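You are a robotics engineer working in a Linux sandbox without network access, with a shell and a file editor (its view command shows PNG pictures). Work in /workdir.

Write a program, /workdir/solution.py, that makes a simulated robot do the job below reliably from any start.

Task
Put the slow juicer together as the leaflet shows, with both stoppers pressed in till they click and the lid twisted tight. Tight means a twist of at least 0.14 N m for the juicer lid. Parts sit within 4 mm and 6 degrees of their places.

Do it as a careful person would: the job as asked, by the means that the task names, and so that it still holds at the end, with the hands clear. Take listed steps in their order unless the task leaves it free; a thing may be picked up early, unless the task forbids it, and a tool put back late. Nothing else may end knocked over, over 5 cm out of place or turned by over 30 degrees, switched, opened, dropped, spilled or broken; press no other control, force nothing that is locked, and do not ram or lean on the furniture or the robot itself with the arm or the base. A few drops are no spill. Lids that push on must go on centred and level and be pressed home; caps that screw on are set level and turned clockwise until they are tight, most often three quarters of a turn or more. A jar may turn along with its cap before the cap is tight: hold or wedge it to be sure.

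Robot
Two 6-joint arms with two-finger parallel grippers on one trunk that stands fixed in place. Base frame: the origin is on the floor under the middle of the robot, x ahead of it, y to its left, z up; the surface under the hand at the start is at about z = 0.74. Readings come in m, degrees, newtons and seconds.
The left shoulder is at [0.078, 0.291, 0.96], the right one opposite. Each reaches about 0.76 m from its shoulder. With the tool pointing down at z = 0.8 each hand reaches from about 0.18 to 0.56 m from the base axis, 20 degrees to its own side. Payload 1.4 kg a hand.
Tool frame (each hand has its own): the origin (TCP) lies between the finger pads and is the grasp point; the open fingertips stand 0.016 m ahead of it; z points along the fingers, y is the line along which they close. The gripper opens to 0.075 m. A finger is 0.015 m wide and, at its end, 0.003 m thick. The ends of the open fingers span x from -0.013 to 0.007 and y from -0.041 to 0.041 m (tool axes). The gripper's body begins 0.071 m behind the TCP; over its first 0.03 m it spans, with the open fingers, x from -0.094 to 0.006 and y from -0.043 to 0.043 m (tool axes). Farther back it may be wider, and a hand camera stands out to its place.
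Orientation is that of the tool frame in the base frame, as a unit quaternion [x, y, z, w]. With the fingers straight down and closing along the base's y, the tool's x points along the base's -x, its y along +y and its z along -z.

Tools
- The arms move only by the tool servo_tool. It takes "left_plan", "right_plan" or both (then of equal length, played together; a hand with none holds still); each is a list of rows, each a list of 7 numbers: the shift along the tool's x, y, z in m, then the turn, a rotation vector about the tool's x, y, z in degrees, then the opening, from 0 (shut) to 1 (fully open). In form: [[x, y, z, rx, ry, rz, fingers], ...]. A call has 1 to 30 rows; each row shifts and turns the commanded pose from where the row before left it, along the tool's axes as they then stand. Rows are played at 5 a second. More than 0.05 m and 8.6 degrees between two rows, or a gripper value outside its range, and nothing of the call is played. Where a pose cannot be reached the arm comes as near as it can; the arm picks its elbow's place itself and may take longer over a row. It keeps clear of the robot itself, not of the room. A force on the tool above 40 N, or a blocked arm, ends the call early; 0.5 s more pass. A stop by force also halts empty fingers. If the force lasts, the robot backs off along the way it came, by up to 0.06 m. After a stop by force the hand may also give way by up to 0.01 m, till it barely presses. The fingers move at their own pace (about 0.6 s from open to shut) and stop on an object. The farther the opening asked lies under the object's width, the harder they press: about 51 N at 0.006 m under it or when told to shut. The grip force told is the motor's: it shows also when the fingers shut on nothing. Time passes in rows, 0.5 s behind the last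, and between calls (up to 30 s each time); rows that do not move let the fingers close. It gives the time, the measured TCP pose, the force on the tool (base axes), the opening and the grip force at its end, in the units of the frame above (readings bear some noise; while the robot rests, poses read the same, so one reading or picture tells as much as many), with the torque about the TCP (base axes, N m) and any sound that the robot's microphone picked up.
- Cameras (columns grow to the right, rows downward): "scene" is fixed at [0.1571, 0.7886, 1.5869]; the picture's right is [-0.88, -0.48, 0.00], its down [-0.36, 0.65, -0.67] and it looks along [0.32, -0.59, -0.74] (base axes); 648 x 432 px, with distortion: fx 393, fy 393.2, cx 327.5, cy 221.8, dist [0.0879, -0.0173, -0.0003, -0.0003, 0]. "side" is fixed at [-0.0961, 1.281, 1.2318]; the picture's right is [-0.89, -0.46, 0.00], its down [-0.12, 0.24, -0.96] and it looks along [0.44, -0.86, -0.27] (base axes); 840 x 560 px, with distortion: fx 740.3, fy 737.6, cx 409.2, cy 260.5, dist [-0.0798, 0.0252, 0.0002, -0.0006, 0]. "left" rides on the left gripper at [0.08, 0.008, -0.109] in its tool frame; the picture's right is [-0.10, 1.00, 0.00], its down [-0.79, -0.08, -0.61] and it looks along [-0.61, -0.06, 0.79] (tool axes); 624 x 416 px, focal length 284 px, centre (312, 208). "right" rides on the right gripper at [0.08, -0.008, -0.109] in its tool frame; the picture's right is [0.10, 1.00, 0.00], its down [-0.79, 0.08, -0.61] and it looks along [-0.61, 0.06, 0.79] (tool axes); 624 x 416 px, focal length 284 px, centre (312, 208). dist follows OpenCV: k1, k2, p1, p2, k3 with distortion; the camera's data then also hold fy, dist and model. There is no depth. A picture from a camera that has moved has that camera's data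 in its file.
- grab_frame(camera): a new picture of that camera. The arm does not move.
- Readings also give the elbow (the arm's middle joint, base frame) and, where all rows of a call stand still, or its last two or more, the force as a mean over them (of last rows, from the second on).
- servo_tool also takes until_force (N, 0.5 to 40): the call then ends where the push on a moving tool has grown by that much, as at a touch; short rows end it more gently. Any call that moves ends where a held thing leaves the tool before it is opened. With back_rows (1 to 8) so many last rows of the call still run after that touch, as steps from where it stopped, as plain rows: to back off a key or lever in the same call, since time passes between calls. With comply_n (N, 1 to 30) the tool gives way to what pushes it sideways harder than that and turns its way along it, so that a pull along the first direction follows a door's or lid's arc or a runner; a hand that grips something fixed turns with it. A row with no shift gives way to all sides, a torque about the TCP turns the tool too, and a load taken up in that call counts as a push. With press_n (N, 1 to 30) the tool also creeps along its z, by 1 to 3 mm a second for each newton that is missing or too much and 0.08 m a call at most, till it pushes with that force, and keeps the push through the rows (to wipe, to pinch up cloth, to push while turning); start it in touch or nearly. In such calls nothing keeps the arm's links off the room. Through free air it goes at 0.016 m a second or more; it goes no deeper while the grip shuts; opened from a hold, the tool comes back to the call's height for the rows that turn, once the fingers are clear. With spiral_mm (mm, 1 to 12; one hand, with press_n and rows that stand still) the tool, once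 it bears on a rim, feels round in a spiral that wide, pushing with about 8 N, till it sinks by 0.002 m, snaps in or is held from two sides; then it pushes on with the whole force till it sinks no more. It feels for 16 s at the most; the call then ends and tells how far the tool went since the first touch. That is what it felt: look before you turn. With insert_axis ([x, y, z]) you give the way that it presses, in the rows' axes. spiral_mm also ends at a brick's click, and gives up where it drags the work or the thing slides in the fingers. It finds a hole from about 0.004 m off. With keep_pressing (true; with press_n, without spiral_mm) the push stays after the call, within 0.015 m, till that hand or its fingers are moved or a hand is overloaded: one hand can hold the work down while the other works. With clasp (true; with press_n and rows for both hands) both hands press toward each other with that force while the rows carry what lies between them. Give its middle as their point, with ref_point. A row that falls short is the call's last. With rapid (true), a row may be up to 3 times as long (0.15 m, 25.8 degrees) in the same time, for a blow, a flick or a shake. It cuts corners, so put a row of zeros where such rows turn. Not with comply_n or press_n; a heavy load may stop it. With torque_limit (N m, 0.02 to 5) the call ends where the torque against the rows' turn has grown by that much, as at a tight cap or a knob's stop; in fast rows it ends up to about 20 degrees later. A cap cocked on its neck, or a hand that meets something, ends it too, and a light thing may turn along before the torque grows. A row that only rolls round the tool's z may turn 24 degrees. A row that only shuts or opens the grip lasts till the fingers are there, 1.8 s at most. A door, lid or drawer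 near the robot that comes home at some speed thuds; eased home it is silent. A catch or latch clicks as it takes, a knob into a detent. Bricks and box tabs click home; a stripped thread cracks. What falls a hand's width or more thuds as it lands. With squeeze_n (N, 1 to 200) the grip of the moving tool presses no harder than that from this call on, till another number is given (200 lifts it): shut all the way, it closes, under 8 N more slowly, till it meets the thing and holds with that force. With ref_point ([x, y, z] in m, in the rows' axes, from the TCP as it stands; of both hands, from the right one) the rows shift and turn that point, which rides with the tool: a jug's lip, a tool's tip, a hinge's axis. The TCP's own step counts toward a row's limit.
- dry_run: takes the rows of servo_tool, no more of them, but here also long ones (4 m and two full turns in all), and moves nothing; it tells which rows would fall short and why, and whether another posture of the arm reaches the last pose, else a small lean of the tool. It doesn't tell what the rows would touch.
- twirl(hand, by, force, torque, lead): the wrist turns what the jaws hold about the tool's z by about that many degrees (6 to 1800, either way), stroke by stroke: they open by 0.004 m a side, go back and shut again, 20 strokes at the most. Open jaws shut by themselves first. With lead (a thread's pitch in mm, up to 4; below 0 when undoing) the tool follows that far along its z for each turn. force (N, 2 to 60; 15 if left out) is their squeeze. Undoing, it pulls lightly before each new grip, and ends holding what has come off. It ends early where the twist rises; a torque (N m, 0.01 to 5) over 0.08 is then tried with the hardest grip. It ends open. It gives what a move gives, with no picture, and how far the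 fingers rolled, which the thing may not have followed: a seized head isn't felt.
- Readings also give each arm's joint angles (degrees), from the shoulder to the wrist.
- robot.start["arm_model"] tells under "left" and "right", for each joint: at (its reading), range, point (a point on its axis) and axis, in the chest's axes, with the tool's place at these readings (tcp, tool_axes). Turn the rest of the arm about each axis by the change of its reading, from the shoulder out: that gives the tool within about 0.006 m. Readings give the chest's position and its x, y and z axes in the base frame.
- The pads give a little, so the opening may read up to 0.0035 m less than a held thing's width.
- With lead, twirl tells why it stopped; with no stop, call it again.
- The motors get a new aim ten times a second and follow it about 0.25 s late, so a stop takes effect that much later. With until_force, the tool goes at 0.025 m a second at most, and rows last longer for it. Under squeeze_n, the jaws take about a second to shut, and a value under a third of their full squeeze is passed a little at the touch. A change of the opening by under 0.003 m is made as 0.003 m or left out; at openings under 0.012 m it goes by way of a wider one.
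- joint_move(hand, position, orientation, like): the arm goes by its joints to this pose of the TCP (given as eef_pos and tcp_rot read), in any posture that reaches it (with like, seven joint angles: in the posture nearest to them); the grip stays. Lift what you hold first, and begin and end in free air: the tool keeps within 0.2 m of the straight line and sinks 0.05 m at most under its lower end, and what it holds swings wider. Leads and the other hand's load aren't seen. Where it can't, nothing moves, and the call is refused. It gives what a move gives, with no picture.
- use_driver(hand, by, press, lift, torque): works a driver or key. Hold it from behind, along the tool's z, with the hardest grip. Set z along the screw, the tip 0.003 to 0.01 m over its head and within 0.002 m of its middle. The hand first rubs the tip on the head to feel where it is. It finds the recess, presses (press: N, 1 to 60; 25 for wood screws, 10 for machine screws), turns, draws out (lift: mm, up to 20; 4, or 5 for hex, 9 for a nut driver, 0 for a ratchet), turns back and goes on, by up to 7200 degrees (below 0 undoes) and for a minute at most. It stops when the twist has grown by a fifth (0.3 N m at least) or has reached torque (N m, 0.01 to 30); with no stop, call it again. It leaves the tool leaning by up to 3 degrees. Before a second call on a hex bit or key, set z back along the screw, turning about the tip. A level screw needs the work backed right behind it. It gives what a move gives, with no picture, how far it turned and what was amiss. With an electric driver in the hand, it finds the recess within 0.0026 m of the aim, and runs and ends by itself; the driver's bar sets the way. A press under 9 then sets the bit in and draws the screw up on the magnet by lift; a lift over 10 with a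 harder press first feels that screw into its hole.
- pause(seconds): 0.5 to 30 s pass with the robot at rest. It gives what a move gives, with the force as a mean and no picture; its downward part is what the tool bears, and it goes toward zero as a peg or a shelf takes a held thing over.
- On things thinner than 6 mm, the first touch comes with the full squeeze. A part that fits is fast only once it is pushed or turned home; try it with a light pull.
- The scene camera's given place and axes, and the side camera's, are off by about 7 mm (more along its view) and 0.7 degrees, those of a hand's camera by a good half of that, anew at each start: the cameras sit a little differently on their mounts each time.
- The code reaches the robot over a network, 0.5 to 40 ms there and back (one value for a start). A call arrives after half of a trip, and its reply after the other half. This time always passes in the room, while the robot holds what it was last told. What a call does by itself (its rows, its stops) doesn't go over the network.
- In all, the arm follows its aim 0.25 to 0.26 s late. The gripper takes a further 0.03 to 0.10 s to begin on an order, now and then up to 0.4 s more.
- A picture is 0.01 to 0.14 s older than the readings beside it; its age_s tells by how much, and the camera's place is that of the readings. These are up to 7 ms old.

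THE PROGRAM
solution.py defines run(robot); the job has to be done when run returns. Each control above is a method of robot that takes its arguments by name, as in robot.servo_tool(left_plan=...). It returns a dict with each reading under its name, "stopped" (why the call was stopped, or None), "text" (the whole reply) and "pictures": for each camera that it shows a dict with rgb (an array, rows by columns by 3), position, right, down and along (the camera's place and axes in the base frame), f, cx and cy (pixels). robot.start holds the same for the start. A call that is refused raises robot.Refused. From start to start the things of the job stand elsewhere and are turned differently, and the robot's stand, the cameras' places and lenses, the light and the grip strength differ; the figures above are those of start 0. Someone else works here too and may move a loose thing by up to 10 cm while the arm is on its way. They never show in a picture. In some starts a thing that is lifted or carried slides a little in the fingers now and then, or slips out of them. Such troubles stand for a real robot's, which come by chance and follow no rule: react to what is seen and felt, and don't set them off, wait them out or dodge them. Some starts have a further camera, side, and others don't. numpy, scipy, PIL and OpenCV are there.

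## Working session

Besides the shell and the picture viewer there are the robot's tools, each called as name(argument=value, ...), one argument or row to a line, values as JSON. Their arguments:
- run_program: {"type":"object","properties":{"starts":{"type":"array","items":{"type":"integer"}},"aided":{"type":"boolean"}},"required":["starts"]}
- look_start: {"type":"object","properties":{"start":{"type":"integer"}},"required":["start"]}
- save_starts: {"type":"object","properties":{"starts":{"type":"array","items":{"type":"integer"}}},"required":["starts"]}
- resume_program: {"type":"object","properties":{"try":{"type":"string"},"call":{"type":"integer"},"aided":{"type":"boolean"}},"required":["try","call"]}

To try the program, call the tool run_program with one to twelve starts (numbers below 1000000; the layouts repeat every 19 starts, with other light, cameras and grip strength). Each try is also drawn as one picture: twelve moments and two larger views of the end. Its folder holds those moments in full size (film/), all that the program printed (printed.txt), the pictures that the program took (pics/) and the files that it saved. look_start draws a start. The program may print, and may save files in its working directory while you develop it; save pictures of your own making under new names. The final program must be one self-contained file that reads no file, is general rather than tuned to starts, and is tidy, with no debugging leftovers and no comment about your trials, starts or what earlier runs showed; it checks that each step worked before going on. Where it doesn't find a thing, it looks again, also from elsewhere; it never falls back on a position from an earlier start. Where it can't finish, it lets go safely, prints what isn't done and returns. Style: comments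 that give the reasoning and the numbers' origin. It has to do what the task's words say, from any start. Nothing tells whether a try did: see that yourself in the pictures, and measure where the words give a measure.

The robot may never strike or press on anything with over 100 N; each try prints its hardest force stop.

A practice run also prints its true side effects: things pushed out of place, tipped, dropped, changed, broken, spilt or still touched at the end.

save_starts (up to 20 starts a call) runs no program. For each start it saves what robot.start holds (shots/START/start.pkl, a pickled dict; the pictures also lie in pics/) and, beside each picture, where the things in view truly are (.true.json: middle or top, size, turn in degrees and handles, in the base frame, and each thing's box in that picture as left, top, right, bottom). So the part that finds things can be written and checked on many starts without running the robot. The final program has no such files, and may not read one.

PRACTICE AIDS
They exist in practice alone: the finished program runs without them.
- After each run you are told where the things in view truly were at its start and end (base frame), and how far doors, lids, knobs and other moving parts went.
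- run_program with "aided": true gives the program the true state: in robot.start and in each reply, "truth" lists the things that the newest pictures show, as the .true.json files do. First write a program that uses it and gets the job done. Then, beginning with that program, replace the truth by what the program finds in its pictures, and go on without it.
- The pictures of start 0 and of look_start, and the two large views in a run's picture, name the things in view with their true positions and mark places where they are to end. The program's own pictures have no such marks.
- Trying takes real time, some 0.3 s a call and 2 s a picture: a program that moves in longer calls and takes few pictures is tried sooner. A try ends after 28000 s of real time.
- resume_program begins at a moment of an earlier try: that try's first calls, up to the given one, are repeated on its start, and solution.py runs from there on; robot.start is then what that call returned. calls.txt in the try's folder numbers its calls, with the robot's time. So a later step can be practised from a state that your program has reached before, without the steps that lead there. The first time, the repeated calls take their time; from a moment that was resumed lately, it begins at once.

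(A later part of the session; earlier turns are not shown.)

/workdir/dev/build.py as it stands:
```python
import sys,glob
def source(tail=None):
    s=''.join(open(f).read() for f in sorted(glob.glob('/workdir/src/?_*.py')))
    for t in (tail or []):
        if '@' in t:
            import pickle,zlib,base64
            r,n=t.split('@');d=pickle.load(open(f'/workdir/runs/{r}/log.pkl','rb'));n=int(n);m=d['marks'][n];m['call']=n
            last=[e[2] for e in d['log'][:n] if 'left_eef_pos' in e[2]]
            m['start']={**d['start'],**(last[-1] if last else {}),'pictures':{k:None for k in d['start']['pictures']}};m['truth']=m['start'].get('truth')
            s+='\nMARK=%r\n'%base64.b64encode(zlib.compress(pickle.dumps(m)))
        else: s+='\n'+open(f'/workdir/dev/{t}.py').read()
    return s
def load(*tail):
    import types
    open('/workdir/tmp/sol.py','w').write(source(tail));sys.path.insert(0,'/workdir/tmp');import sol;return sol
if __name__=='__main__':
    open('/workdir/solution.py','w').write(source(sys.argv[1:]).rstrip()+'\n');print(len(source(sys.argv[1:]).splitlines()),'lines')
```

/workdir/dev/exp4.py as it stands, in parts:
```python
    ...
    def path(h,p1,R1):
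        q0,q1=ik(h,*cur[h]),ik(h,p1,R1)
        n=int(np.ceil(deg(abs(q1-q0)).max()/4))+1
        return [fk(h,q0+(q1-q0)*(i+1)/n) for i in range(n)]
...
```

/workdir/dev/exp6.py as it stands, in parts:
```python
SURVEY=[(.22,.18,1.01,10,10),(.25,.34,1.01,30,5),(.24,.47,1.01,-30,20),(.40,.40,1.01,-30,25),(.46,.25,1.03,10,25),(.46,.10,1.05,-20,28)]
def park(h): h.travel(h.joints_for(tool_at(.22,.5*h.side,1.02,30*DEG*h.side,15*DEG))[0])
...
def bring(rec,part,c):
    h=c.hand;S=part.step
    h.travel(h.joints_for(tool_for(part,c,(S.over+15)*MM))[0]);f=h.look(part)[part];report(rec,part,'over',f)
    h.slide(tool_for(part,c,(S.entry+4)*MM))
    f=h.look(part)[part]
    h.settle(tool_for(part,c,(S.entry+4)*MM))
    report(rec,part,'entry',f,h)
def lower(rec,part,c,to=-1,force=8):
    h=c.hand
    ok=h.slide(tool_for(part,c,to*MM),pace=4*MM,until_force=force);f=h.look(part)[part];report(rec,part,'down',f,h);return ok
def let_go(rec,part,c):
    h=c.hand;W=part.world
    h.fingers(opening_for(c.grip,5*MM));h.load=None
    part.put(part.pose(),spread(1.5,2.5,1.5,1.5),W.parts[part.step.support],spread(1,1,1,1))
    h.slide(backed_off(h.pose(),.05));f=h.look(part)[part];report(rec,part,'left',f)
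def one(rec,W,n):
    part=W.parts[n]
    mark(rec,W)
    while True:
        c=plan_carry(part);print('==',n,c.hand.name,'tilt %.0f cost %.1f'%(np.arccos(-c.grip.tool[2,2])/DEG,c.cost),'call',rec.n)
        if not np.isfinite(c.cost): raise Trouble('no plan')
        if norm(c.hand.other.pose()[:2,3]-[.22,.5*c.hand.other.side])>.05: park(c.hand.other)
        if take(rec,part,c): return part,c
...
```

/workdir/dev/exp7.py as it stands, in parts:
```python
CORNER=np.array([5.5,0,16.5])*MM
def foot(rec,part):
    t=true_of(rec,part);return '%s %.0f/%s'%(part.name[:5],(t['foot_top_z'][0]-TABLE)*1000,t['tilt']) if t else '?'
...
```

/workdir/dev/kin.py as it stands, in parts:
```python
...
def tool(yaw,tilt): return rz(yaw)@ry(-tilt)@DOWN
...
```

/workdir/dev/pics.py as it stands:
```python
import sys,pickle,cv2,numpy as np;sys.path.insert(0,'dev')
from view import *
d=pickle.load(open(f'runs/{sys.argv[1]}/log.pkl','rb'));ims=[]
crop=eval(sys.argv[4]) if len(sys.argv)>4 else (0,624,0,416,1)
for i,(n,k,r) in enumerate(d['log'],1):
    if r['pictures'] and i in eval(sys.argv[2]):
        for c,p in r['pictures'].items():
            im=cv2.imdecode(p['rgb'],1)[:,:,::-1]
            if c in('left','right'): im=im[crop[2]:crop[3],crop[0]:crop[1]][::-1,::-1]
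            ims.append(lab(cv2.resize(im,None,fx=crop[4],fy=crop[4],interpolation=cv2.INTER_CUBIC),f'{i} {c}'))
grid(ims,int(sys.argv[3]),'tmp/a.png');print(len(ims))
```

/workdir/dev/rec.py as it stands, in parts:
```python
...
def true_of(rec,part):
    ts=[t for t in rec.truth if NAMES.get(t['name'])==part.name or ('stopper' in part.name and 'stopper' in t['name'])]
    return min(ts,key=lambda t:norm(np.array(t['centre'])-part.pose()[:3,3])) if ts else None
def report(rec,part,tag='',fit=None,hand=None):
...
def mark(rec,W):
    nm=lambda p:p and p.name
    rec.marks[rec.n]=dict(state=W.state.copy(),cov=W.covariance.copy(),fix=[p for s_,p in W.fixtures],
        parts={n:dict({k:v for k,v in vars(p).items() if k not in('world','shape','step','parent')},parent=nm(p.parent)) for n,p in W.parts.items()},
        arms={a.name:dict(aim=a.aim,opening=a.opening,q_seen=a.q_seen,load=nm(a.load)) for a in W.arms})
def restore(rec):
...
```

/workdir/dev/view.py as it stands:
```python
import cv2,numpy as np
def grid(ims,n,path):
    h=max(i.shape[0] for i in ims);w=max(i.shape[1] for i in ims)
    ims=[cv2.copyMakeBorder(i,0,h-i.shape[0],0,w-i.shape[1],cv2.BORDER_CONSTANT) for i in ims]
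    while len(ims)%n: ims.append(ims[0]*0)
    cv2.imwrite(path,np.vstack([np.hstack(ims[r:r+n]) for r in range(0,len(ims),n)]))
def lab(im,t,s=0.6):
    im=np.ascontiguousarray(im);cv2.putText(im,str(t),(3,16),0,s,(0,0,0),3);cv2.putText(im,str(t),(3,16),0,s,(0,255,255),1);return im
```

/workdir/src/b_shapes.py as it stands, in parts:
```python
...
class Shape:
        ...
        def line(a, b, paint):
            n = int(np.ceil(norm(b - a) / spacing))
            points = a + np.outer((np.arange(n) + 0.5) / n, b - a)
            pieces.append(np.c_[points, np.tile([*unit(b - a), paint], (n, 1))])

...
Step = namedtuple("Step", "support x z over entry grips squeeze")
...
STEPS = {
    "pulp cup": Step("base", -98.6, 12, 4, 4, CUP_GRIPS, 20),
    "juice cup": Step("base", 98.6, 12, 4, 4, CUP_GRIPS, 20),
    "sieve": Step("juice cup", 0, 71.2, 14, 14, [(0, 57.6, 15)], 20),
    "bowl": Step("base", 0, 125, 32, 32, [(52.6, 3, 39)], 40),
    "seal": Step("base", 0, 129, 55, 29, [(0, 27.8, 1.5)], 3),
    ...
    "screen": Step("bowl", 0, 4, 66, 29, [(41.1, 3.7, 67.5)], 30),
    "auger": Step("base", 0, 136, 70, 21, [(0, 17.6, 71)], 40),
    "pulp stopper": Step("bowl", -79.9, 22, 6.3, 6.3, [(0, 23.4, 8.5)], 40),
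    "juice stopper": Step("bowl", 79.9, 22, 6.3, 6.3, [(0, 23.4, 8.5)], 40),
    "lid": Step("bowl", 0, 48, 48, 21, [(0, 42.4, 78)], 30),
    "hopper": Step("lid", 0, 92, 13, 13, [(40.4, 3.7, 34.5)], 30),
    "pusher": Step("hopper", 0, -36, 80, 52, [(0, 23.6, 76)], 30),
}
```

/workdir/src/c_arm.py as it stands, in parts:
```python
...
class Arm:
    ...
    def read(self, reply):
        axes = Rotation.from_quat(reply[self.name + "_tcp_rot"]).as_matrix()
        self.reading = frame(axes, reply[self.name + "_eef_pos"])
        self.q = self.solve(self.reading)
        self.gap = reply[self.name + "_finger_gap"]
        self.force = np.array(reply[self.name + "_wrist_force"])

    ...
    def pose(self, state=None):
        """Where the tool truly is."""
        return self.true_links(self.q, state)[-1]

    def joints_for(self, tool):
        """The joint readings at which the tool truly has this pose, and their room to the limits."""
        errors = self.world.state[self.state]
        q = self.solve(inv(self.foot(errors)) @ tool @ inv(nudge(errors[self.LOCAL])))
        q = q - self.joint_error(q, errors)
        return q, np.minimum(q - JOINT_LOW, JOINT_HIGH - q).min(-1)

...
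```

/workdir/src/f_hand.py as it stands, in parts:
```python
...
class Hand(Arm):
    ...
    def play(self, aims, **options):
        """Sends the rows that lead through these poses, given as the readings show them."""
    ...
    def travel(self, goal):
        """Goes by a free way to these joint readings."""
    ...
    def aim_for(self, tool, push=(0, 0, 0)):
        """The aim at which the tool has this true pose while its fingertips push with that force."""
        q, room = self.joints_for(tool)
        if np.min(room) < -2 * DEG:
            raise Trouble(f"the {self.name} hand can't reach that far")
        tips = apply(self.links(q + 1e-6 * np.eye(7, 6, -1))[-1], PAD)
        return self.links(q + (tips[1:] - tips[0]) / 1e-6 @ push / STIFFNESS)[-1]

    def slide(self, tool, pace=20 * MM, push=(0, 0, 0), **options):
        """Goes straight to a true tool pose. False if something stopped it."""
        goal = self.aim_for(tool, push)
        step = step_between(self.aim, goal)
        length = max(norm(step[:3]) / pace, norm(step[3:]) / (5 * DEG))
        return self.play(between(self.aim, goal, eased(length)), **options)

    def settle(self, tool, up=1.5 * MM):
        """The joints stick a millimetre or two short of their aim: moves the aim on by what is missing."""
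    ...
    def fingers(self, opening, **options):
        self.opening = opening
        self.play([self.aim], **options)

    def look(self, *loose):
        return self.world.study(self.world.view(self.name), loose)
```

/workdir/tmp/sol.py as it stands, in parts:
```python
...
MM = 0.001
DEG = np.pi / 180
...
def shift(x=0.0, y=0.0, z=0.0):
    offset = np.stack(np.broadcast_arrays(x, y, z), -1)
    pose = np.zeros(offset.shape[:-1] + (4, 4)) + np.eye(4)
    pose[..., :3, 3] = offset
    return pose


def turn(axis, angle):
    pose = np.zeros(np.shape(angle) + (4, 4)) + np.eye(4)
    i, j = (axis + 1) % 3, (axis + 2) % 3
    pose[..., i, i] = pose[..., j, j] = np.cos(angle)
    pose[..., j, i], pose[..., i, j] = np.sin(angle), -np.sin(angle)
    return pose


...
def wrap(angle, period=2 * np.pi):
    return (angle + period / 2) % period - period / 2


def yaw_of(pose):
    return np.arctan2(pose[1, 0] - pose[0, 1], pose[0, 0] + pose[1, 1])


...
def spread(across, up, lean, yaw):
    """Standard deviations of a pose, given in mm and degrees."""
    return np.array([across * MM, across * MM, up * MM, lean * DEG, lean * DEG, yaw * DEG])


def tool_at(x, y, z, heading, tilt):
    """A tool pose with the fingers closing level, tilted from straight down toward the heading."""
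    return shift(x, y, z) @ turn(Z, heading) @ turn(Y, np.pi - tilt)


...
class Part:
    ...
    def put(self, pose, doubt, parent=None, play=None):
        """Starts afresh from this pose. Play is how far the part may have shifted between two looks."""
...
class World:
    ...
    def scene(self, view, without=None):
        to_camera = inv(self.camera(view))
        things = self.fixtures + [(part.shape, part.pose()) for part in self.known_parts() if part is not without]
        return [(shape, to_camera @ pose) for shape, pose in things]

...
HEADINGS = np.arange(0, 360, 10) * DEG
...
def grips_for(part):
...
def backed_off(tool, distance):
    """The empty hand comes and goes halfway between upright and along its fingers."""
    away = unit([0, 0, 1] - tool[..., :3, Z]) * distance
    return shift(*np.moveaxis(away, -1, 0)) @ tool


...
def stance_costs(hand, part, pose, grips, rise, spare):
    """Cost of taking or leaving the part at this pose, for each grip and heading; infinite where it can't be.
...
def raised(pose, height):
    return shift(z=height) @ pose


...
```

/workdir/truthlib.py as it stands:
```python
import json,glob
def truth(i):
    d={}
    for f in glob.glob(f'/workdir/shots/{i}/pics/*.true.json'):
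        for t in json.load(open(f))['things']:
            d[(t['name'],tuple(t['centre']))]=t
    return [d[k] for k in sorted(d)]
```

```bash
cd /workdir && sed -i 's/"auger": Step("base", 0, 136,/"auger": Step("base", 0, 137,/; s/"bowl", -79.9, 22,/"bowl", -79.9, 21.3,/; s/"bowl", 79.9, 22,/"bowl", 79.9, 21.3,/' src/b_shapes.py && cat > dev/run7.py <<'E'
def arc_of(hand,part,pose,g):
    row=np.isfinite(stance_costs(hand,part,pose,[g],0,5*MM))[0];best=(0,0)
    for a in range(36):
        n=next((k for k in range(36) if not row[(a-k)%36]),36)
        if n>best[0]: best=(n,HEADINGS[a])
    return best
@guarded
def run(rec,box):
    W=restore(rec);P=W.parts
    part,c=one(rec,W,'lid');bring(rec,part,c);mark(rec,W);lower(rec,part,c,-8);h=c.hand
    h.slide(h.pose(),push=(0,0,-5));line(rec,h,'pushed',part);h.slide(h.pose())
    h.fingers(.054);h.load=None;part.put(part.pose(),spread(1,1.5,1,1),P['bowl'],spread(1,1,1,1));line(rec,h,'open',part);report(rec,part,'set',h.look(part)[part])
    axis=shift(*W.base.pose()[:2,3],part.pose()[2,3])
    arcs=[(arc_of(h,part,axis,g),g) for g in grips_for(part)[10:19:2]];print([(a[0],round(a[1]/DEG),round(np.arccos(-g.tool[2,2])/DEG)) for a,g in arcs])
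    (n,head),g=max(arcs,key=lambda a:a[0][0]-a[1].cost);mark(rec,W);done=False
    h.slide(backed_off(h.pose(),.05));h.travel(h.joints_for(backed_off(axis@turn(Z,head)@g.tool,.05))[0])
    for stroke in range(7):
        at=lambda a:axis@turn(Z,head-a*DEG)@g.tool
        h.slide(at(0));h.look();h.settle(at(0));h.fingers(0,squeeze_n=14)
        for a in range(20,10*n-9,20):
            h.slide(at(a),push=(0,0,-3));t=true_of(rec,part);tz=h.reply[h.name+'_ft_torque']
            print('  ',stroke,a,rec.n,'yaw',t['yaw'],foot(rec,part),'bowl',true_of(rec,P['bowl'])['yaw'],'base',true_of(rec,W.base)['yaw'],'T',tz,'F',h.force.round(0),'lag %.1f'%(wrap(yaw_of(h.aim@inv(h.reading)))/DEG))
            if abs(tz[2])>.25: done=True;break
        h.slide(h.pose());h.fingers(.056);axis[2,3]=true_of(rec,part)['foot_top_z'][0];part.put(axis,spread(1,1,1,1),P['bowl']);mark(rec,W)
        if done: break
        h.play([h.aim_for(at(b)) for b in np.linspace(a,0,a//7+2)[1:]])
    h.slide(backed_off(h.pose(),.05));report(rec,part,'lid',h.look(part)[part])
    for n in list(STEPS)[11:]:
        part,c=one(rec,W,n);bring(rec,part,c);mark(rec,W);lower(rec,part,c,-12);h=c.hand
        h.slide(h.pose(),push=(0,0,-8));line(rec,h,'pushed',part);h.slide(h.pose());let_go(rec,part,c)
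    mark(rec,W)
E
python3 dev/build.py aid rec exp6 exp7 run7 014_start7@291
```

```text
1298 lines
```

resume_program(
  try="014_start7",
  call=291,
  aided=true,
)

```text
start 7: the program ran to its end; ended at 510 s after 117 calls; force stops 0; side effects: none; picture: runs/015_start7/film.png
truly, at the start (base frame, m): juicer base middle [0.555, 0.076, 0.818], turned -99.0 degrees; juice cup middle [0.385, -0.375, 0.783], turned -148.0 degrees; pulp cup middle [0.379, 0.2, 0.783], turned 104.0 degrees; cup sieve middle [0.389, 0.096, 0.752], turned 16.0 degrees; juicer bowl middle [0.597, 0.425, 0.769], turned -113.0 degrees; shaft seal middle [0.431, 0.009, 0.744], turned 71.0 degrees; wiper cage middle [0.363, 0.328, 0.773], turned -107.0 degrees; juicing screen middle [0.372, 0.502, 0.779], turned -151.0 degrees; auger middle [0.409, -0.091, 0.784], turned 83.0 degrees; hopper middle [0.592, -0.372, 0.762], turned -36.0 degrees; pusher middle [0.445, -0.255, 0.788], turned -8.0 degrees; spout stopper middle [0.316, 0.024, 0.75], turned -146.0 degrees; spout stopper middle [0.301, 0.12, 0.75], turned -37.0 degrees; juicer lid middle [0.599, -0.185, 0.792], turned -78.0 degrees
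truly, at the end (base frame, m): juicer base middle [0.555, 0.076, 0.818], turned -99.0 degrees; juice cup middle [0.539, -0.02, 0.795], turned -89.0 degrees; pulp cup middle [0.57, 0.173, 0.795], turned 72.0 degrees; cup sieve middle [0.538, -0.02, 0.836], turned -8.0 degrees; juicer bowl middle [0.556, 0.075, 0.894], turned -99.0 degrees; wiper cage middle [0.555, 0.075, 0.902], turned -143.0 degrees; juicing screen middle [0.556, 0.076, 0.908], turned 158.0 degrees; auger middle [0.555, 0.076, 0.922], turned 138.0 degrees; hopper middle [0.555, 0.075, 1.027], turned 16.0 degrees; pusher middle [0.555, 0.075, 1.019], turned 2.0 degrees; spout stopper middle [0.568, 0.154, 0.896], turned -121.0 degrees; spout stopper middle [0.543, -0.004, 0.896], turned -58.0 degrees; juicer lid middle [0.556, 0.075, 0.967], turned 140.0 degrees; juicer leaflet middle [0.836, -0.134, 0.873], turned -94.0 degrees
1 40 336 yaw -178.0 lid 176/0 bowl -100.0 base -99.0 T [-0.14, 0.05, 0.05] F [3. 2. 2.] lag -0.5
   1 60 337 yaw 162.0 lid 175/0 bowl -100.0 base -99.0 T [-0.02, 0.0, 0.11] F [1. 1. 1.] lag -0.6
   1 80 338 yaw 142.0 lid 175/0 bowl -100.0 base -99.0 T [0.15, -0.05, 0.21] F [-3. -3.  1.] lag -0.6
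   1 100 339 yaw 140.0 lid 175/0 bowl -100.0 base -99.0 T [0.15, -0.07, 0.08] F [-2. -3.  0.] lag -0.4
   2 20 349 yaw 140.0 lid 175/1 bowl -100.0 base -99.0 T [-0.05, 0.01, 0.17] F [4. 3. 1.] lag -1.0
   2 40 350 yaw 140.0 lid 175/0 bowl -100.0 base -99.0 T [-0.02, 0.01, 0.37] F [ 0. -3.  2.] lag -1.3
lid       [354] est-seat [-0.  -1.3  1.9] lean 0.1 err [ 0.5 -0.3 -0.7] true foot 175 tilt 0 yaw 140.0 q 0.61 n 79 jar 3
== hopper right tilt 55 cost 3.3 call 354
lifted    [366] err [ 0.2 -3.1 -0.4] true foot 39 tilt 0 yaw -40.0 q 0.65 n 168 jar 2 gap 3.2 F [-1. -0. -2.]
      shift in hand [-1.3 -0.5  0.6  0.3 -0.6  0. ]
over      [368] est-seat [ 0.5 -1.  31.5] lean 0.5 err [ 0.8 -0.1 -1.8] true foot 298 tilt 0 yaw 16.0 q 0.66 n 169 jar 1
entry     [374] est-seat [-0.9 -0.2 14.8] lean 0.5 err [-0.5 -0.  -0.5] true foot 280 tilt 1 yaw 16.0 q 0.66 n 169 jar 0 gap 3.2 F [4. 2. 0.]
   [375] stopped in row 9 (right hand): the force on the tool changed by as much as was asked; the commanded pose now l 
down      [376] est-seat [ 0.5  0.3 -2.3] lean 0.4 err [-0.3  0.4 -1.5] true foot 265 tilt 0 yaw 16.0 q 0.66 n 169 jar 3 gap 3.2 F [-4. -2. -3.]
   pushed 377 F [-4. -2.  4.] gap 3.2 tcp [-33.1  19.2 310. ] hoppe 265/1[ 1. -1.]
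left      [381] est-seat [ 1.1 -0.2 -2.7] lean 0.5 err [ 0.6 -0.  -1.8] true foot 265 tilt 0 yaw 16.0 q 0.53 n 190 jar 3
== pusher right tilt 70 cost 2.5 call 381
lifted    [393] err [-0.2 -2.6 -0.7] true foot 37 tilt 0 yaw -8.0 q 0.76 n 119 jar 3 gap 23.0 F [-2.  1. -1.]
      shift in hand [-0.9 -1.2  0.1 -1.   0.8 -0. ]
over      [395] est-seat [-1.  -1.8 93.6] lean 1.0 err [-0.5  1.4 -1.1] true foot 322 tilt 0 yaw 1.0 q 0.78 n 121 jar 1
entry     [401] est-seat [-0.7 -1.1 54.9] lean 1.0 err [ 0.2  0.2 -1.5] true foot 284 tilt 0 yaw 0.0 q 0.70 n 98 jar 0 gap 23.0 F [-2. -2. -3.]
down      [403] est-seat [4.5 3.6 1.7] lean 1.9 err [ 0.7  1.7 -2. ] true foot 231 tilt 1 yaw 2.0 q 0.42 n 43 jar 11 gap 22.9 F [-1.  0.  6.]
   pushed 404 F [-5. -3.  5.] gap 22.9 tcp [ -4.8  -6.4 313.8] pushe 231/0[2. 0.]
left      [408] est-seat [4.5 2.1 3.1] lean 2.7 err [ 2.8  0.9 -0.6] true foot 231 tilt 0 yaw 2.0 q 0.78 n 30 jar 1
calls 408 pics 28 real 344 cpu 8
```

```bash
cd /workdir && grep -v "shift in hand" runs/015_start7/printed.txt | cut -c1-150 | head -42
```

```text
== lid right tilt 55 cost 1.6 call 291
lifted    [302] err [ 0.1 -1.9 -0.5] true foot 33 tilt 1 yaw -78.0 q 0.41 n 404 jar 1 gap 41.6 F [-0. -0. -2.]
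over      [304] est-seat [-0.5 -3.  62. ] lean 0.3 err [-0.1  1.4 -0.6] true foot 234 tilt 0 yaw -39.0 q 0.45 n 406 jar 0
entry     [307] est-seat [-0.4 -0.6 26.1] lean 0.3 err [ 0.2  0.8 -1.5] true foot 199 tilt 0 yaw -39.0 q 0.41 n 317 jar 1 gap 41.6 F [-5. -4. -3.]
   [308] stopped in row 5 (right hand): the force on the tool changed by as much as was asked; the commanded pose now l 
down      [309] est-seat [-1.8 -0.8 14.8] lean 0.6 err [-1.   0.7 -0.8] true foot 187 tilt 1 yaw -39.0 q 0.45 n 251 jar 0 gap 41.6 F [2. 2. 1.]
   pushed 310 F [-3. -2.  2.] gap 41.6 tcp [ -7.3  -6.5 277.1] lid 187/1[-1. -2.]
   open 312 F [2. 1. 1.] gap 53.6 tcp [ -6.6  -7.2 278.4] lid 179/0[0. 0.]
set       [313] est-seat [-0.6 -1.3  8. ] lean 0.0 err [-0.1 -1.2  1.3] true foot 179 tilt 0 yaw -40.0 q 0.51 n 198 jar 21
[(0, 0, 40), (4, 50, 50), (8, 70, 60), (10, 80, 70), (12, 90, 80)]
   0 20 322 yaw -59.0 lid 179/0 bowl -100.0 base -99.0 T [-0.07, -0.02, 0.03] F [2. 1. 2.] lag -0.8
   0 40 323 yaw -79.0 lid 178/0 bowl -100.0 base -99.0 T [-0.09, 0.04, 0.04] F [ 1. -0.  3.] lag -0.6
   0 60 324 yaw -99.0 lid 178/0 bowl -100.0 base -99.0 T [0.03, -0.18, 0.05] F [-3. -2.  0.] lag -0.6
   0 80 325 yaw -119.0 lid 177/0 bowl -100.0 base -99.0 T [0.01, -0.11, 0.04] F [-2. -3.  1.] lag -0.3
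   0 100 326 yaw -139.0 lid 177/0 bowl -100.0 base -99.0 T [0.07, -0.1, 0.05] F [-3. -4.  0.] lag -0.2
   1 20 335 yaw -159.0 lid 176/0 bowl -100.0 base -99.0 T [-0.01, 0.06, 0.09] F [5. 2. 2.] lag -0.3
   1 40 336 yaw -178.0 lid 176/0 bowl -100.0 base -99.0 T [-0.14, 0.05, 0.05] F [3. 2. 2.] lag -0.5
   1 60 337 yaw 162.0 lid 175/0 bowl -100.0 base -99.0 T [-0.02, 0.0, 0.11] F [1. 1. 1.] lag -0.6
   1 80 338 yaw 142.0 lid 175/0 bowl -100.0 base -99.0 T [0.15, -0.05, 0.21] F [-3. -3.  1.] lag -0.6
   1 100 339 yaw 140.0 lid 175/0 bowl -100.0 base -99.0 T [0.15, -0.07, 0.08] F [-2. -3.  0.] lag -0.4
   2 20 349 yaw 140.0 lid 175/1 bowl -100.0 base -99.0 T [-0.05, 0.01, 0.17] F [4. 3. 1.] lag -1.0
   2 40 350 yaw 140.0 lid 175/0 bowl -100.0 base -99.0 T [-0.02, 0.01, 0.37] F [ 0. -3.  2.] lag -1.3
lid       [354] est-seat [-0.  -1.3  1.9] lean 0.1 err [ 0.5 -0.3 -0.7] true foot 175 tilt 0 yaw 140.0 q 0.61 n 79 jar 3
== hopper right tilt 55 cost 3.3 call 354
lifted    [366] err [ 0.2 -3.1 -0.4] true foot 39 tilt 0 yaw -40.0 q 0.65 n 168 jar 2 gap 3.2 F [-1. -0. -2.]
over      [368] est-seat [ 0.5 -1.  31.5] lean 0.5 err [ 0.8 -0.1 -1.8] true foot 298 tilt 0 yaw 16.0 q 0.66 n 169 jar 1
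entry     [374] est-seat [-0.9 -0.2 14.8] lean 0.5 err [-0.5 -0.  -0.5] true foot 280 tilt 1 yaw 16.0 q 0.66 n 169 jar 0 gap 3.2 F [4. 2. 0.]
   [375] stopped in row 9 (right hand): the force on the tool changed by as much as was asked; the commanded pose now l 
down      [376] est-seat [ 0.5  0.3 -2.3] lean 0.4 err [-0.3  0.4 -1.5] true foot 265 tilt 0 yaw 16.0 q 0.66 n 169 jar 3 gap 3.2 F [-4. -2. -3.]
   pushed 377 F [-4. -2.  4.] gap 3.2 tcp [-33.1  19.2 310. ] hoppe 265/1[ 1. -1.]
left      [381] est-seat [ 1.1 -0.2 -2.7] lean 0.5 err [ 0.6 -0.  -1.8] true foot 265 tilt 0 yaw 16.0 q 0.53 n 190 jar 3
== pusher right tilt 70 cost 2.5 call 381
lifted    [393] err [-0.2 -2.6 -0.7] true foot 37 tilt 0 yaw -8.0 q 0.76 n 119 jar 3 gap 23.0 F [-2.  1. -1.]
over      [395] est-seat [-1.  -1.8 93.6] lean 1.0 err [-0.5  1.4 -1.1] true foot 322 tilt 0 yaw 1.0 q 0.78 n 121 jar 1
entry     [401] est-seat [-0.7 -1.1 54.9] lean 1.0 err [ 0.2  0.2 -1.5] true foot 284 tilt 0 yaw 0.0 q 0.70 n 98 jar 0 gap 23.0 F [-2. -2. -3.]
down      [403] est-seat [4.5 3.6 1.7] lean 1.9 err [ 0.7  1.7 -2. ] true foot 231 tilt 1 yaw 2.0 q 0.42 n 43 jar 11 gap 22.9 F [-1.  0.  6.]
   pushed 404 F [-5. -3.  5.] gap 22.9 tcp [ -4.8  -6.4 313.8] pushe 231/0[2. 0.]
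left      [408] est-seat [4.5 2.1 3.1] lean 2.7 err [ 2.8  0.9 -0.6] true foot 231 tilt 0 yaw 2.0 q 0.78 n 30 jar 1
calls 408 pics 28 real 344 cpu 8
```

View /workdir/runs/015_start7/film.png

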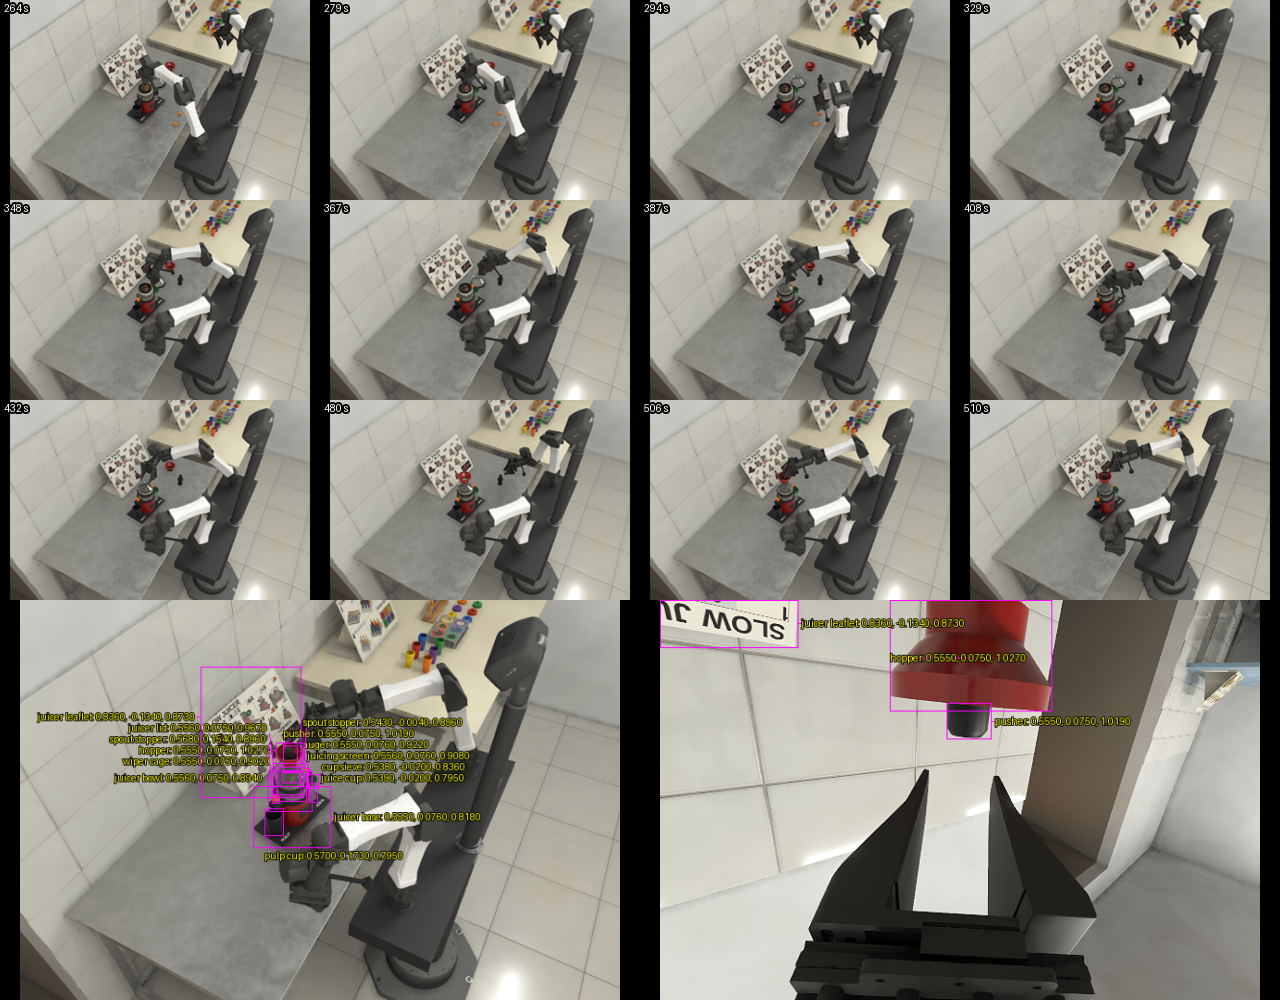

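```bash
cd /workdir && python3 - <<'E'
import pickle,cv2,numpy as np
d=pickle.load(open('runs/015_start7/log.pkl','rb'))
for i in list(range(322,327))+list(range(335,341))+[349,350,351]:
    r=d['log'][i-1][2];print(i,r['right_finger_gap'],r['right_finger_force'],r['right_ft_torque'],r['right_tcp_rot'],[t['yaw'] for t in r['truth'] if 'lid' in t['name']])
E
python3 dev/pics.py 015_start7 "[304,309,313,354,376,381,403,408]" 2 "(130,490,60,330,1.7)"
```

```text
322 0.0416 13.0 [-0.07, -0.02, 0.03] [-0.432, 0.622, 0.388, 0.525] [-59.0]
323 0.0414 13.1 [-0.09, 0.04, 0.04] [-0.315, 0.692, 0.292, 0.58] [-79.0]
324 0.0414 12.6 [0.03, -0.18, 0.05] [-0.189, 0.741, 0.189, 0.617] [-99.0]
325 0.0414 13.3 [0.01, -0.11, 0.04] [-0.053, 0.765, 0.081, 0.636] [-119.0]
326 0.0414 12.5 [0.07, -0.1, 0.05] [0.081, 0.767, -0.03, 0.636] [-139.0]
335 0.0416 15.2 [-0.01, 0.06, 0.09] [-0.429, 0.625, 0.386, 0.526] [-159.0]
336 0.0416 15.6 [-0.14, 0.05, 0.05] [-0.312, 0.692, 0.294, 0.58] [-178.0]
337 0.0416 14.9 [-0.02, 0.0, 0.11] [-0.186, 0.74, 0.192, 0.617] [162.0]
338 0.0416 15.8 [0.15, -0.05, 0.21] [-0.054, 0.764, 0.084, 0.637] [142.0]
339 0.0419 10.9 [0.15, -0.07, 0.08] [0.079, 0.768, -0.03, 0.635] [140.0]
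340 0.0419 10.7 [0.07, -0.06, -0.04] [0.08, 0.768, -0.03, 0.635] [140.0]
349 0.0421 12.9 [-0.05, 0.01, 0.17] [-0.436, 0.619, 0.385, 0.527] [140.0]
350 0.0423 16.0 [-0.02, 0.01, 0.37] [-0.321, 0.69, 0.294, 0.578] [140.0]
351 0.0423 15.5 [-0.07, 0.12, 0.08] [-0.322, 0.69, 0.293, 0.578] [140.0]
8
```

View /workdir/tmp/a.png

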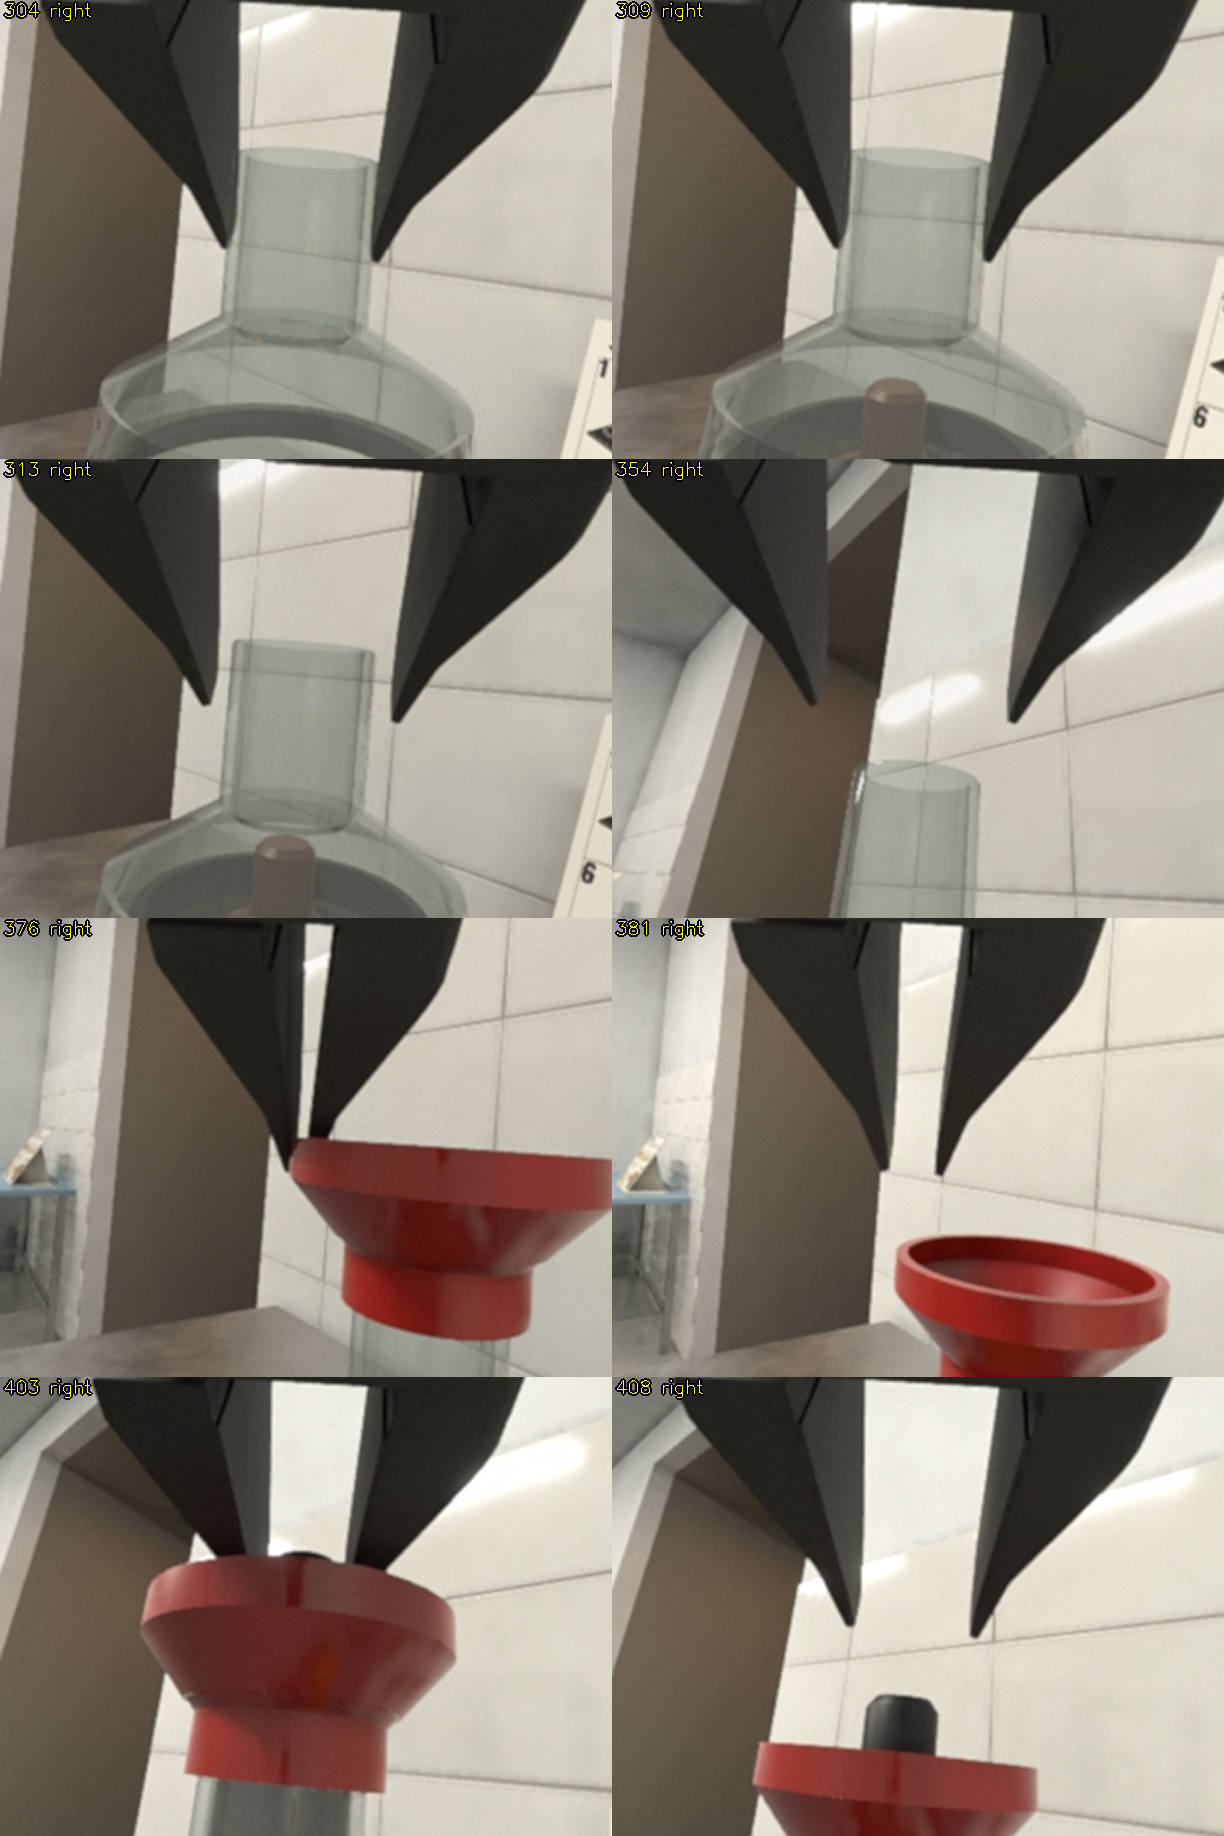

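```bash
cd /workdir && python3 - <<'E'
import pickle
d=pickle.load(open('runs/015_start7/log.pkl','rb'));print(list(d['marks']))
import truthlib
for i in (15,9,13,12):
    print(i,[(t['name'].split()[-1] if 'cup'!=t['name'].split()[-1] else t['name'],round(t['centre'][0]*1000),round(t['centre'][1]*1000))+((t['yaw'],) if 'base' in t['name'] or 'bowl' in t['name'] else ()) for t in truthlib.truth(i)])
import sys;sys.path.insert(0,'dev')
from view import *
import glob
grid([lab(cv2.resize(cv2.imread(glob.glob(f'shots/{i}/pics/*scene.png')[0])[20:340,100:540],None,fx=1.45,fy=1.45),i) for i in (15,9,13,12)],2,'tmp/b.png')
E
cat > dev/run7.py <<'E'
@guarded
def run(rec,box):
    W=restore(rec);P=W.parts;part=P['lid'];h=W.arms[1]
    axis=shift(*W.base.pose()[:2,3],part.pose()[2,3]);g=grips_for(part)[16];head=80*DEG
    at=lambda a:axis@turn(Z,head-a*DEG)@g.tool
    h.slide(at(90));a=90
    for limit in (.2,.2,.2,.3,.5,.8,1.2):
        h.play([h.aim_for(at(b)) for b in np.linspace(a,0,int(a//7)+2)[1:]])
        h.settle(at(0));h.fingers(0,squeeze_n=30 if limit<.6 else 200)
        ok=h.play([h.aim_for(at(b),(0,0,-3)) for b in np.linspace(0,87,30)],torque_limit=limit)
        a=wrap(yaw_of(at(0)@inv(h.pose())))/DEG
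        t=true_of(rec,part);print('  ',limit,'%.0f'%a,rec.n,'yaw',t['yaw'],foot(rec,part),'bowl',true_of(rec,P['bowl'])['yaw'],'base',true_of(rec,W.base)['yaw'],'T',h.reply[h.name+'_ft_torque'],'F',h.force.round(0))
        if not ok and limit==.2: print(h.reply['stopped'])
        h.slide(h.pose());h.fingers(.056);axis[2,3]=true_of(rec,part)['foot_top_z'][0]
    h.slide(backed_off(h.pose(),.05))
    # how hard is the base to shove?
    h.opening=0
    T=W.base.pose()@shift(.10,-.085,.003)@shift();T=tool_at(*T[:3,3],20*DEG,35*DEG)@shift(*-CORNER)
    h.travel(h.joints_for(raised(T,.03))[0]);h.slide(T);d=W.base.pose()[:3,1]
    for k in range(12,60,6):
        h.slide(shift(*d*k*MM)@T);b=true_of(rec,W.base);print('  shove',k,h.force.round(0),b['centre'],b['yaw'])
        if abs(b['yaw']+99)>4: break
    h.slide(T);h.slide(raised(T,.05))
E
python3 dev/build.py aid rec exp6 exp7 run7 015_start7@328
```

```text
[291, 307, 313, 328, 341, 352, 354, 374, 381, 401, 408]
15 [('auger', 365, 75), ('sieve', 327, -54), ('hopper', 477, -485), ('juice cup', 577, -338), ('base', 621, 42, 1.0), ('bowl', 712, 285, 178.0), ('lid', 478, -131), ('screen', 490, 454), ('pulp cup', 326, -199), ('pusher', 492, -369), ('seal', 419, -272), ('stopper', 353, -345), ('stopper', 376, -394), ('cage', 418, 274)]
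9 [('auger', 418, -120), ('sieve', 416, 4), ('hopper', 414, -235), ('juice cup', 560, -396), ('base', 570, -10, -90.0), ('bowl', 739, 330, 42.0), ('lid', 656, -270), ('screen', 451, 371), ('pulp cup', 751, 2), ('pusher', 369, -404), ('seal', 402, -340), ('stopper', 454, -407), ('stopper', 539, -256), ('cage', 429, 241)]
13 [('auger', 354, -284), ('sieve', 427, -126), ('hopper', 630, -432), ('juice cup', 473, -426), ('base', 570, -10, -90.0), ('bowl', 807, 211, 78.0), ('lid', 527, -260), ('screen', 406, 391), ('pulp cup', 355, 111), ('pusher', 387, -418), ('seal', 684, -133), ('stopper', 336, -122), ('stopper', 359, 18), ('cage', 482, 232)]
12 [('auger', 445, 22), ('sieve', 416, 179), ('hopper', 653, -350), ('juice cup', 439, -190), ('base', 570, 140, -90.0), ('bowl', 615, 454, -61.0), ('lid', 639, -102), ('screen', 433, 543), ('pulp cup', 704, 134), ('pusher', 360, -238), ('seal', 438, -82), ('stopper', 325, -167), ('stopper', 522, -130), ('cage', 416, 394)]
1290 lines
```

View /workdir/tmp/b.png

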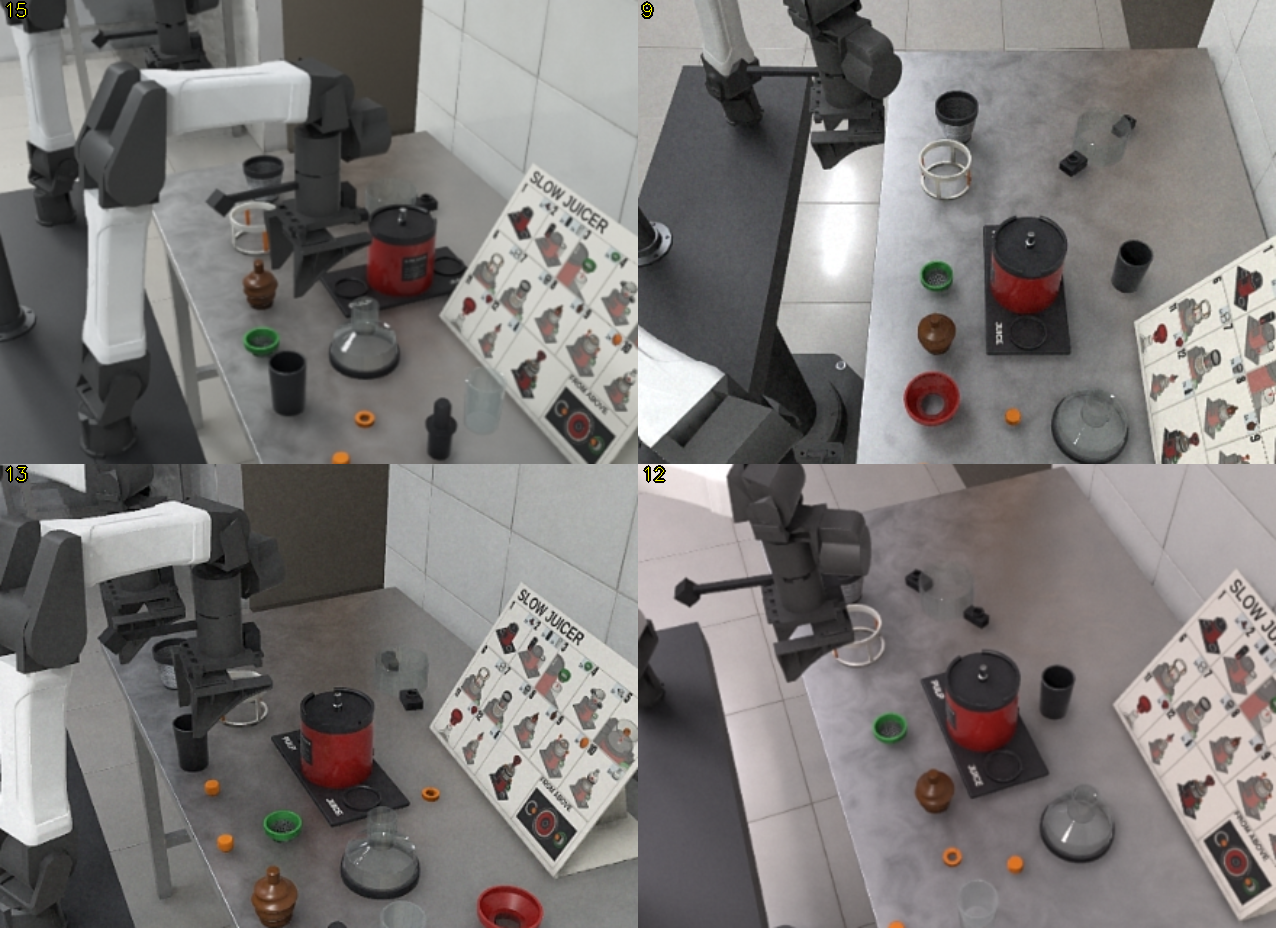

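resume_program(
  try="015_start7",
  call=328,
  aided=true,
)

```text
start 7: the program ran to its end; ended at 531 s after 58 calls; force stops 1, the hardest at 42 N; side effects: none; picture: runs/016_start7/film.png
truly, at the start (base frame, m): juicer base middle [0.555, 0.076, 0.818], turned -99.0 degrees; juice cup middle [0.385, -0.375, 0.783], turned -148.0 degrees; pulp cup middle [0.379, 0.2, 0.783], turned 104.0 degrees; cup sieve middle [0.389, 0.096, 0.752], turned 16.0 degrees; juicer bowl middle [0.597, 0.425, 0.769], turned -113.0 degrees; shaft seal middle [0.431, 0.009, 0.744], turned 71.0 degrees; wiper cage middle [0.363, 0.328, 0.773], turned -107.0 degrees; juicing screen middle [0.372, 0.502, 0.779], turned -151.0 degrees; auger middle [0.409, -0.091, 0.784], turned 83.0 degrees; hopper middle [0.592, -0.372, 0.762], turned -36.0 degrees; pusher middle [0.445, -0.255, 0.788], turned -8.0 degrees; spout stopper middle [0.316, 0.024, 0.75], turned -146.0 degrees; spout stopper middle [0.301, 0.12, 0.75], turned -37.0 degrees; juicer lid middle [0.599, -0.185, 0.792], turned -78.0 degrees
truly, at the end (base frame, m): juicer base middle [0.555, 0.076, 0.818], turned -99.0 degrees; juice cup middle [0.541, -0.02, 0.795], turned -92.0 degrees; pulp cup middle [0.57, 0.173, 0.795], turned 71.0 degrees; cup sieve middle [0.543, -0.02, 0.836], turned -14.0 degrees; juicer bowl middle [0.555, 0.076, 0.894], turned -98.0 degrees; wiper cage middle [0.555, 0.076, 0.902], turned -142.0 degrees; juicing screen middle [0.555, 0.076, 0.908], turned 158.0 degrees; auger middle [0.553, 0.076, 0.924], turned 139.0 degrees; hopper middle [0.592, -0.372, 0.762], turned -36.0 degrees; pusher middle [0.445, -0.255, 0.788], turned -8.0 degrees; spout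 stopper middle [0.566, 0.155, 0.896], turned -120.0 degrees; spout stopper middle [0.544, -0.003, 0.896], turned -57.0 degrees; juicer lid middle [0.555, 0.076, 0.967], turned 142.0 degrees; juicer leaflet middle [0.836, -0.134, 0.873], turned -94.0 degrees
   [333] stopped in row 19 (right hand): the torque grew by the amount asked; the commanded pose is now the measured on 
   0.2 48 333 yaw 174.0 lid 176/0 bowl -99.0 base -99.0 T [-0.04, 0.15, -0.06] F [0. 0. 2.]
stopped in row 19 (right hand): the torque grew by the amount asked; the commanded pose is now the measured one
   [339] stopped in row 26 (right hand): the torque grew by the amount asked; the commanded pose is now the measured on 
   0.2 69 339 yaw 140.0 lid 174/2 bowl -99.0 base -99.0 T [-0.04, 0.24, -0.06] F [2. 2. 2.]
stopped in row 26 (right hand): the torque grew by the amount asked; the commanded pose is now the measured one
   [345] stopped in row 12 (right hand): the torque grew by the amount asked; the commanded pose is now the measured on 
   0.2 28 345 yaw 140.0 lid 174/1 bowl -99.0 base -99.0 T [0.07, 0.02, 0.04] F [-2. -2.  1.]
stopped in row 12 (right hand): the torque grew by the amount asked; the commanded pose is now the measured one
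   0.3 85 351 yaw 139.0 lid 175/0 bowl -100.0 base -99.0 T [0.02, -0.11, 0.61] F [-3. -6.  0.]
   0.5 85 358 yaw 139.0 lid 175/0 bowl -100.0 base -99.0 T [0.06, -0.09, 0.58] F [-2. -4.  0.]
   0.8 85 364 yaw 139.0 lid 173/3 bowl -100.0 base -99.0 T [-0.14, -0.14, 0.83] F [ 3. -5.  0.]
   1.2 84 371 yaw 139.0 lid 174/2 bowl -100.0 base -99.0 T [-0.03, 0.13, 0.83] F [-2. -6.  3.]
  shove 12 [-2. -0.  1.] [0.555, 0.076, 0.818] -99.0
  shove 18 [-4. -1.  1.] [0.555, 0.076, 0.818] -99.0
  shove 24 [-10.  -2.   7.] [0.555, 0.076, 0.818] -99.0
  shove 30 [-17.  -2.  14.] [0.555, 0.076, 0.818] -99.0
  shove 36 [-19.  -1.  16.] [0.555, 0.076, 0.818] -99.0
  shove 42 [-20.  -2.  20.] [0.555, 0.076, 0.818] -99.0
  shove 48 [-22.  -2.  25.] [0.555, 0.076, 0.818] -99.0
   [384] stopped in row 3 (right hand): the force on the tool passed its limit at 42 N (the readings are from after the 
  shove 54 [-7. -1.  6.] [0.555, 0.076, 0.818] -99.0
calls 386 pics 0 real 366 cpu 1
```

```bash
cd /workdir && df -h . | tail -1 && du -sh runs && python3 - <<'E'
s=open('src/b_shapes.py').read()
s=s.replace('"lid": Step("bowl", 0, 48, 48, 21,','"lid": Step("bowl", 0, 50, 50, 20,').replace('"hopper": Step("lid", 0, 92, 13, 13,','"hopper": Step("lid", 0, 90, 15, 15,').replace('Step("hopper", 0, -36, 80, 52,','Step("hopper", 0, -34, 78, 49,')
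open('src/b_shapes.py','w').write(s)
E
cat > dev/run8.py <<'E'
@guarded
def run(rec,box):
    W=World(rec)
    for h in W.arms: h.opening=.004;park(h)
    for n in W.room_cameras: rec.grab_frame(camera=n)
    for h in W.arms:
        for x,y,z,a,t in SURVEY:
            h.travel(h.joints_for(tool_at(x,y*h.side,z,a*DEG*h.side,t*DEG))[0]);rec.grab_frame(camera=h.name)
        park(h)
E
python3 dev/build.py aid rec exp6 run8
```

```text
/dev/vda        252G  2.3G   79G   3% /
741M	runs
1241 lines
```

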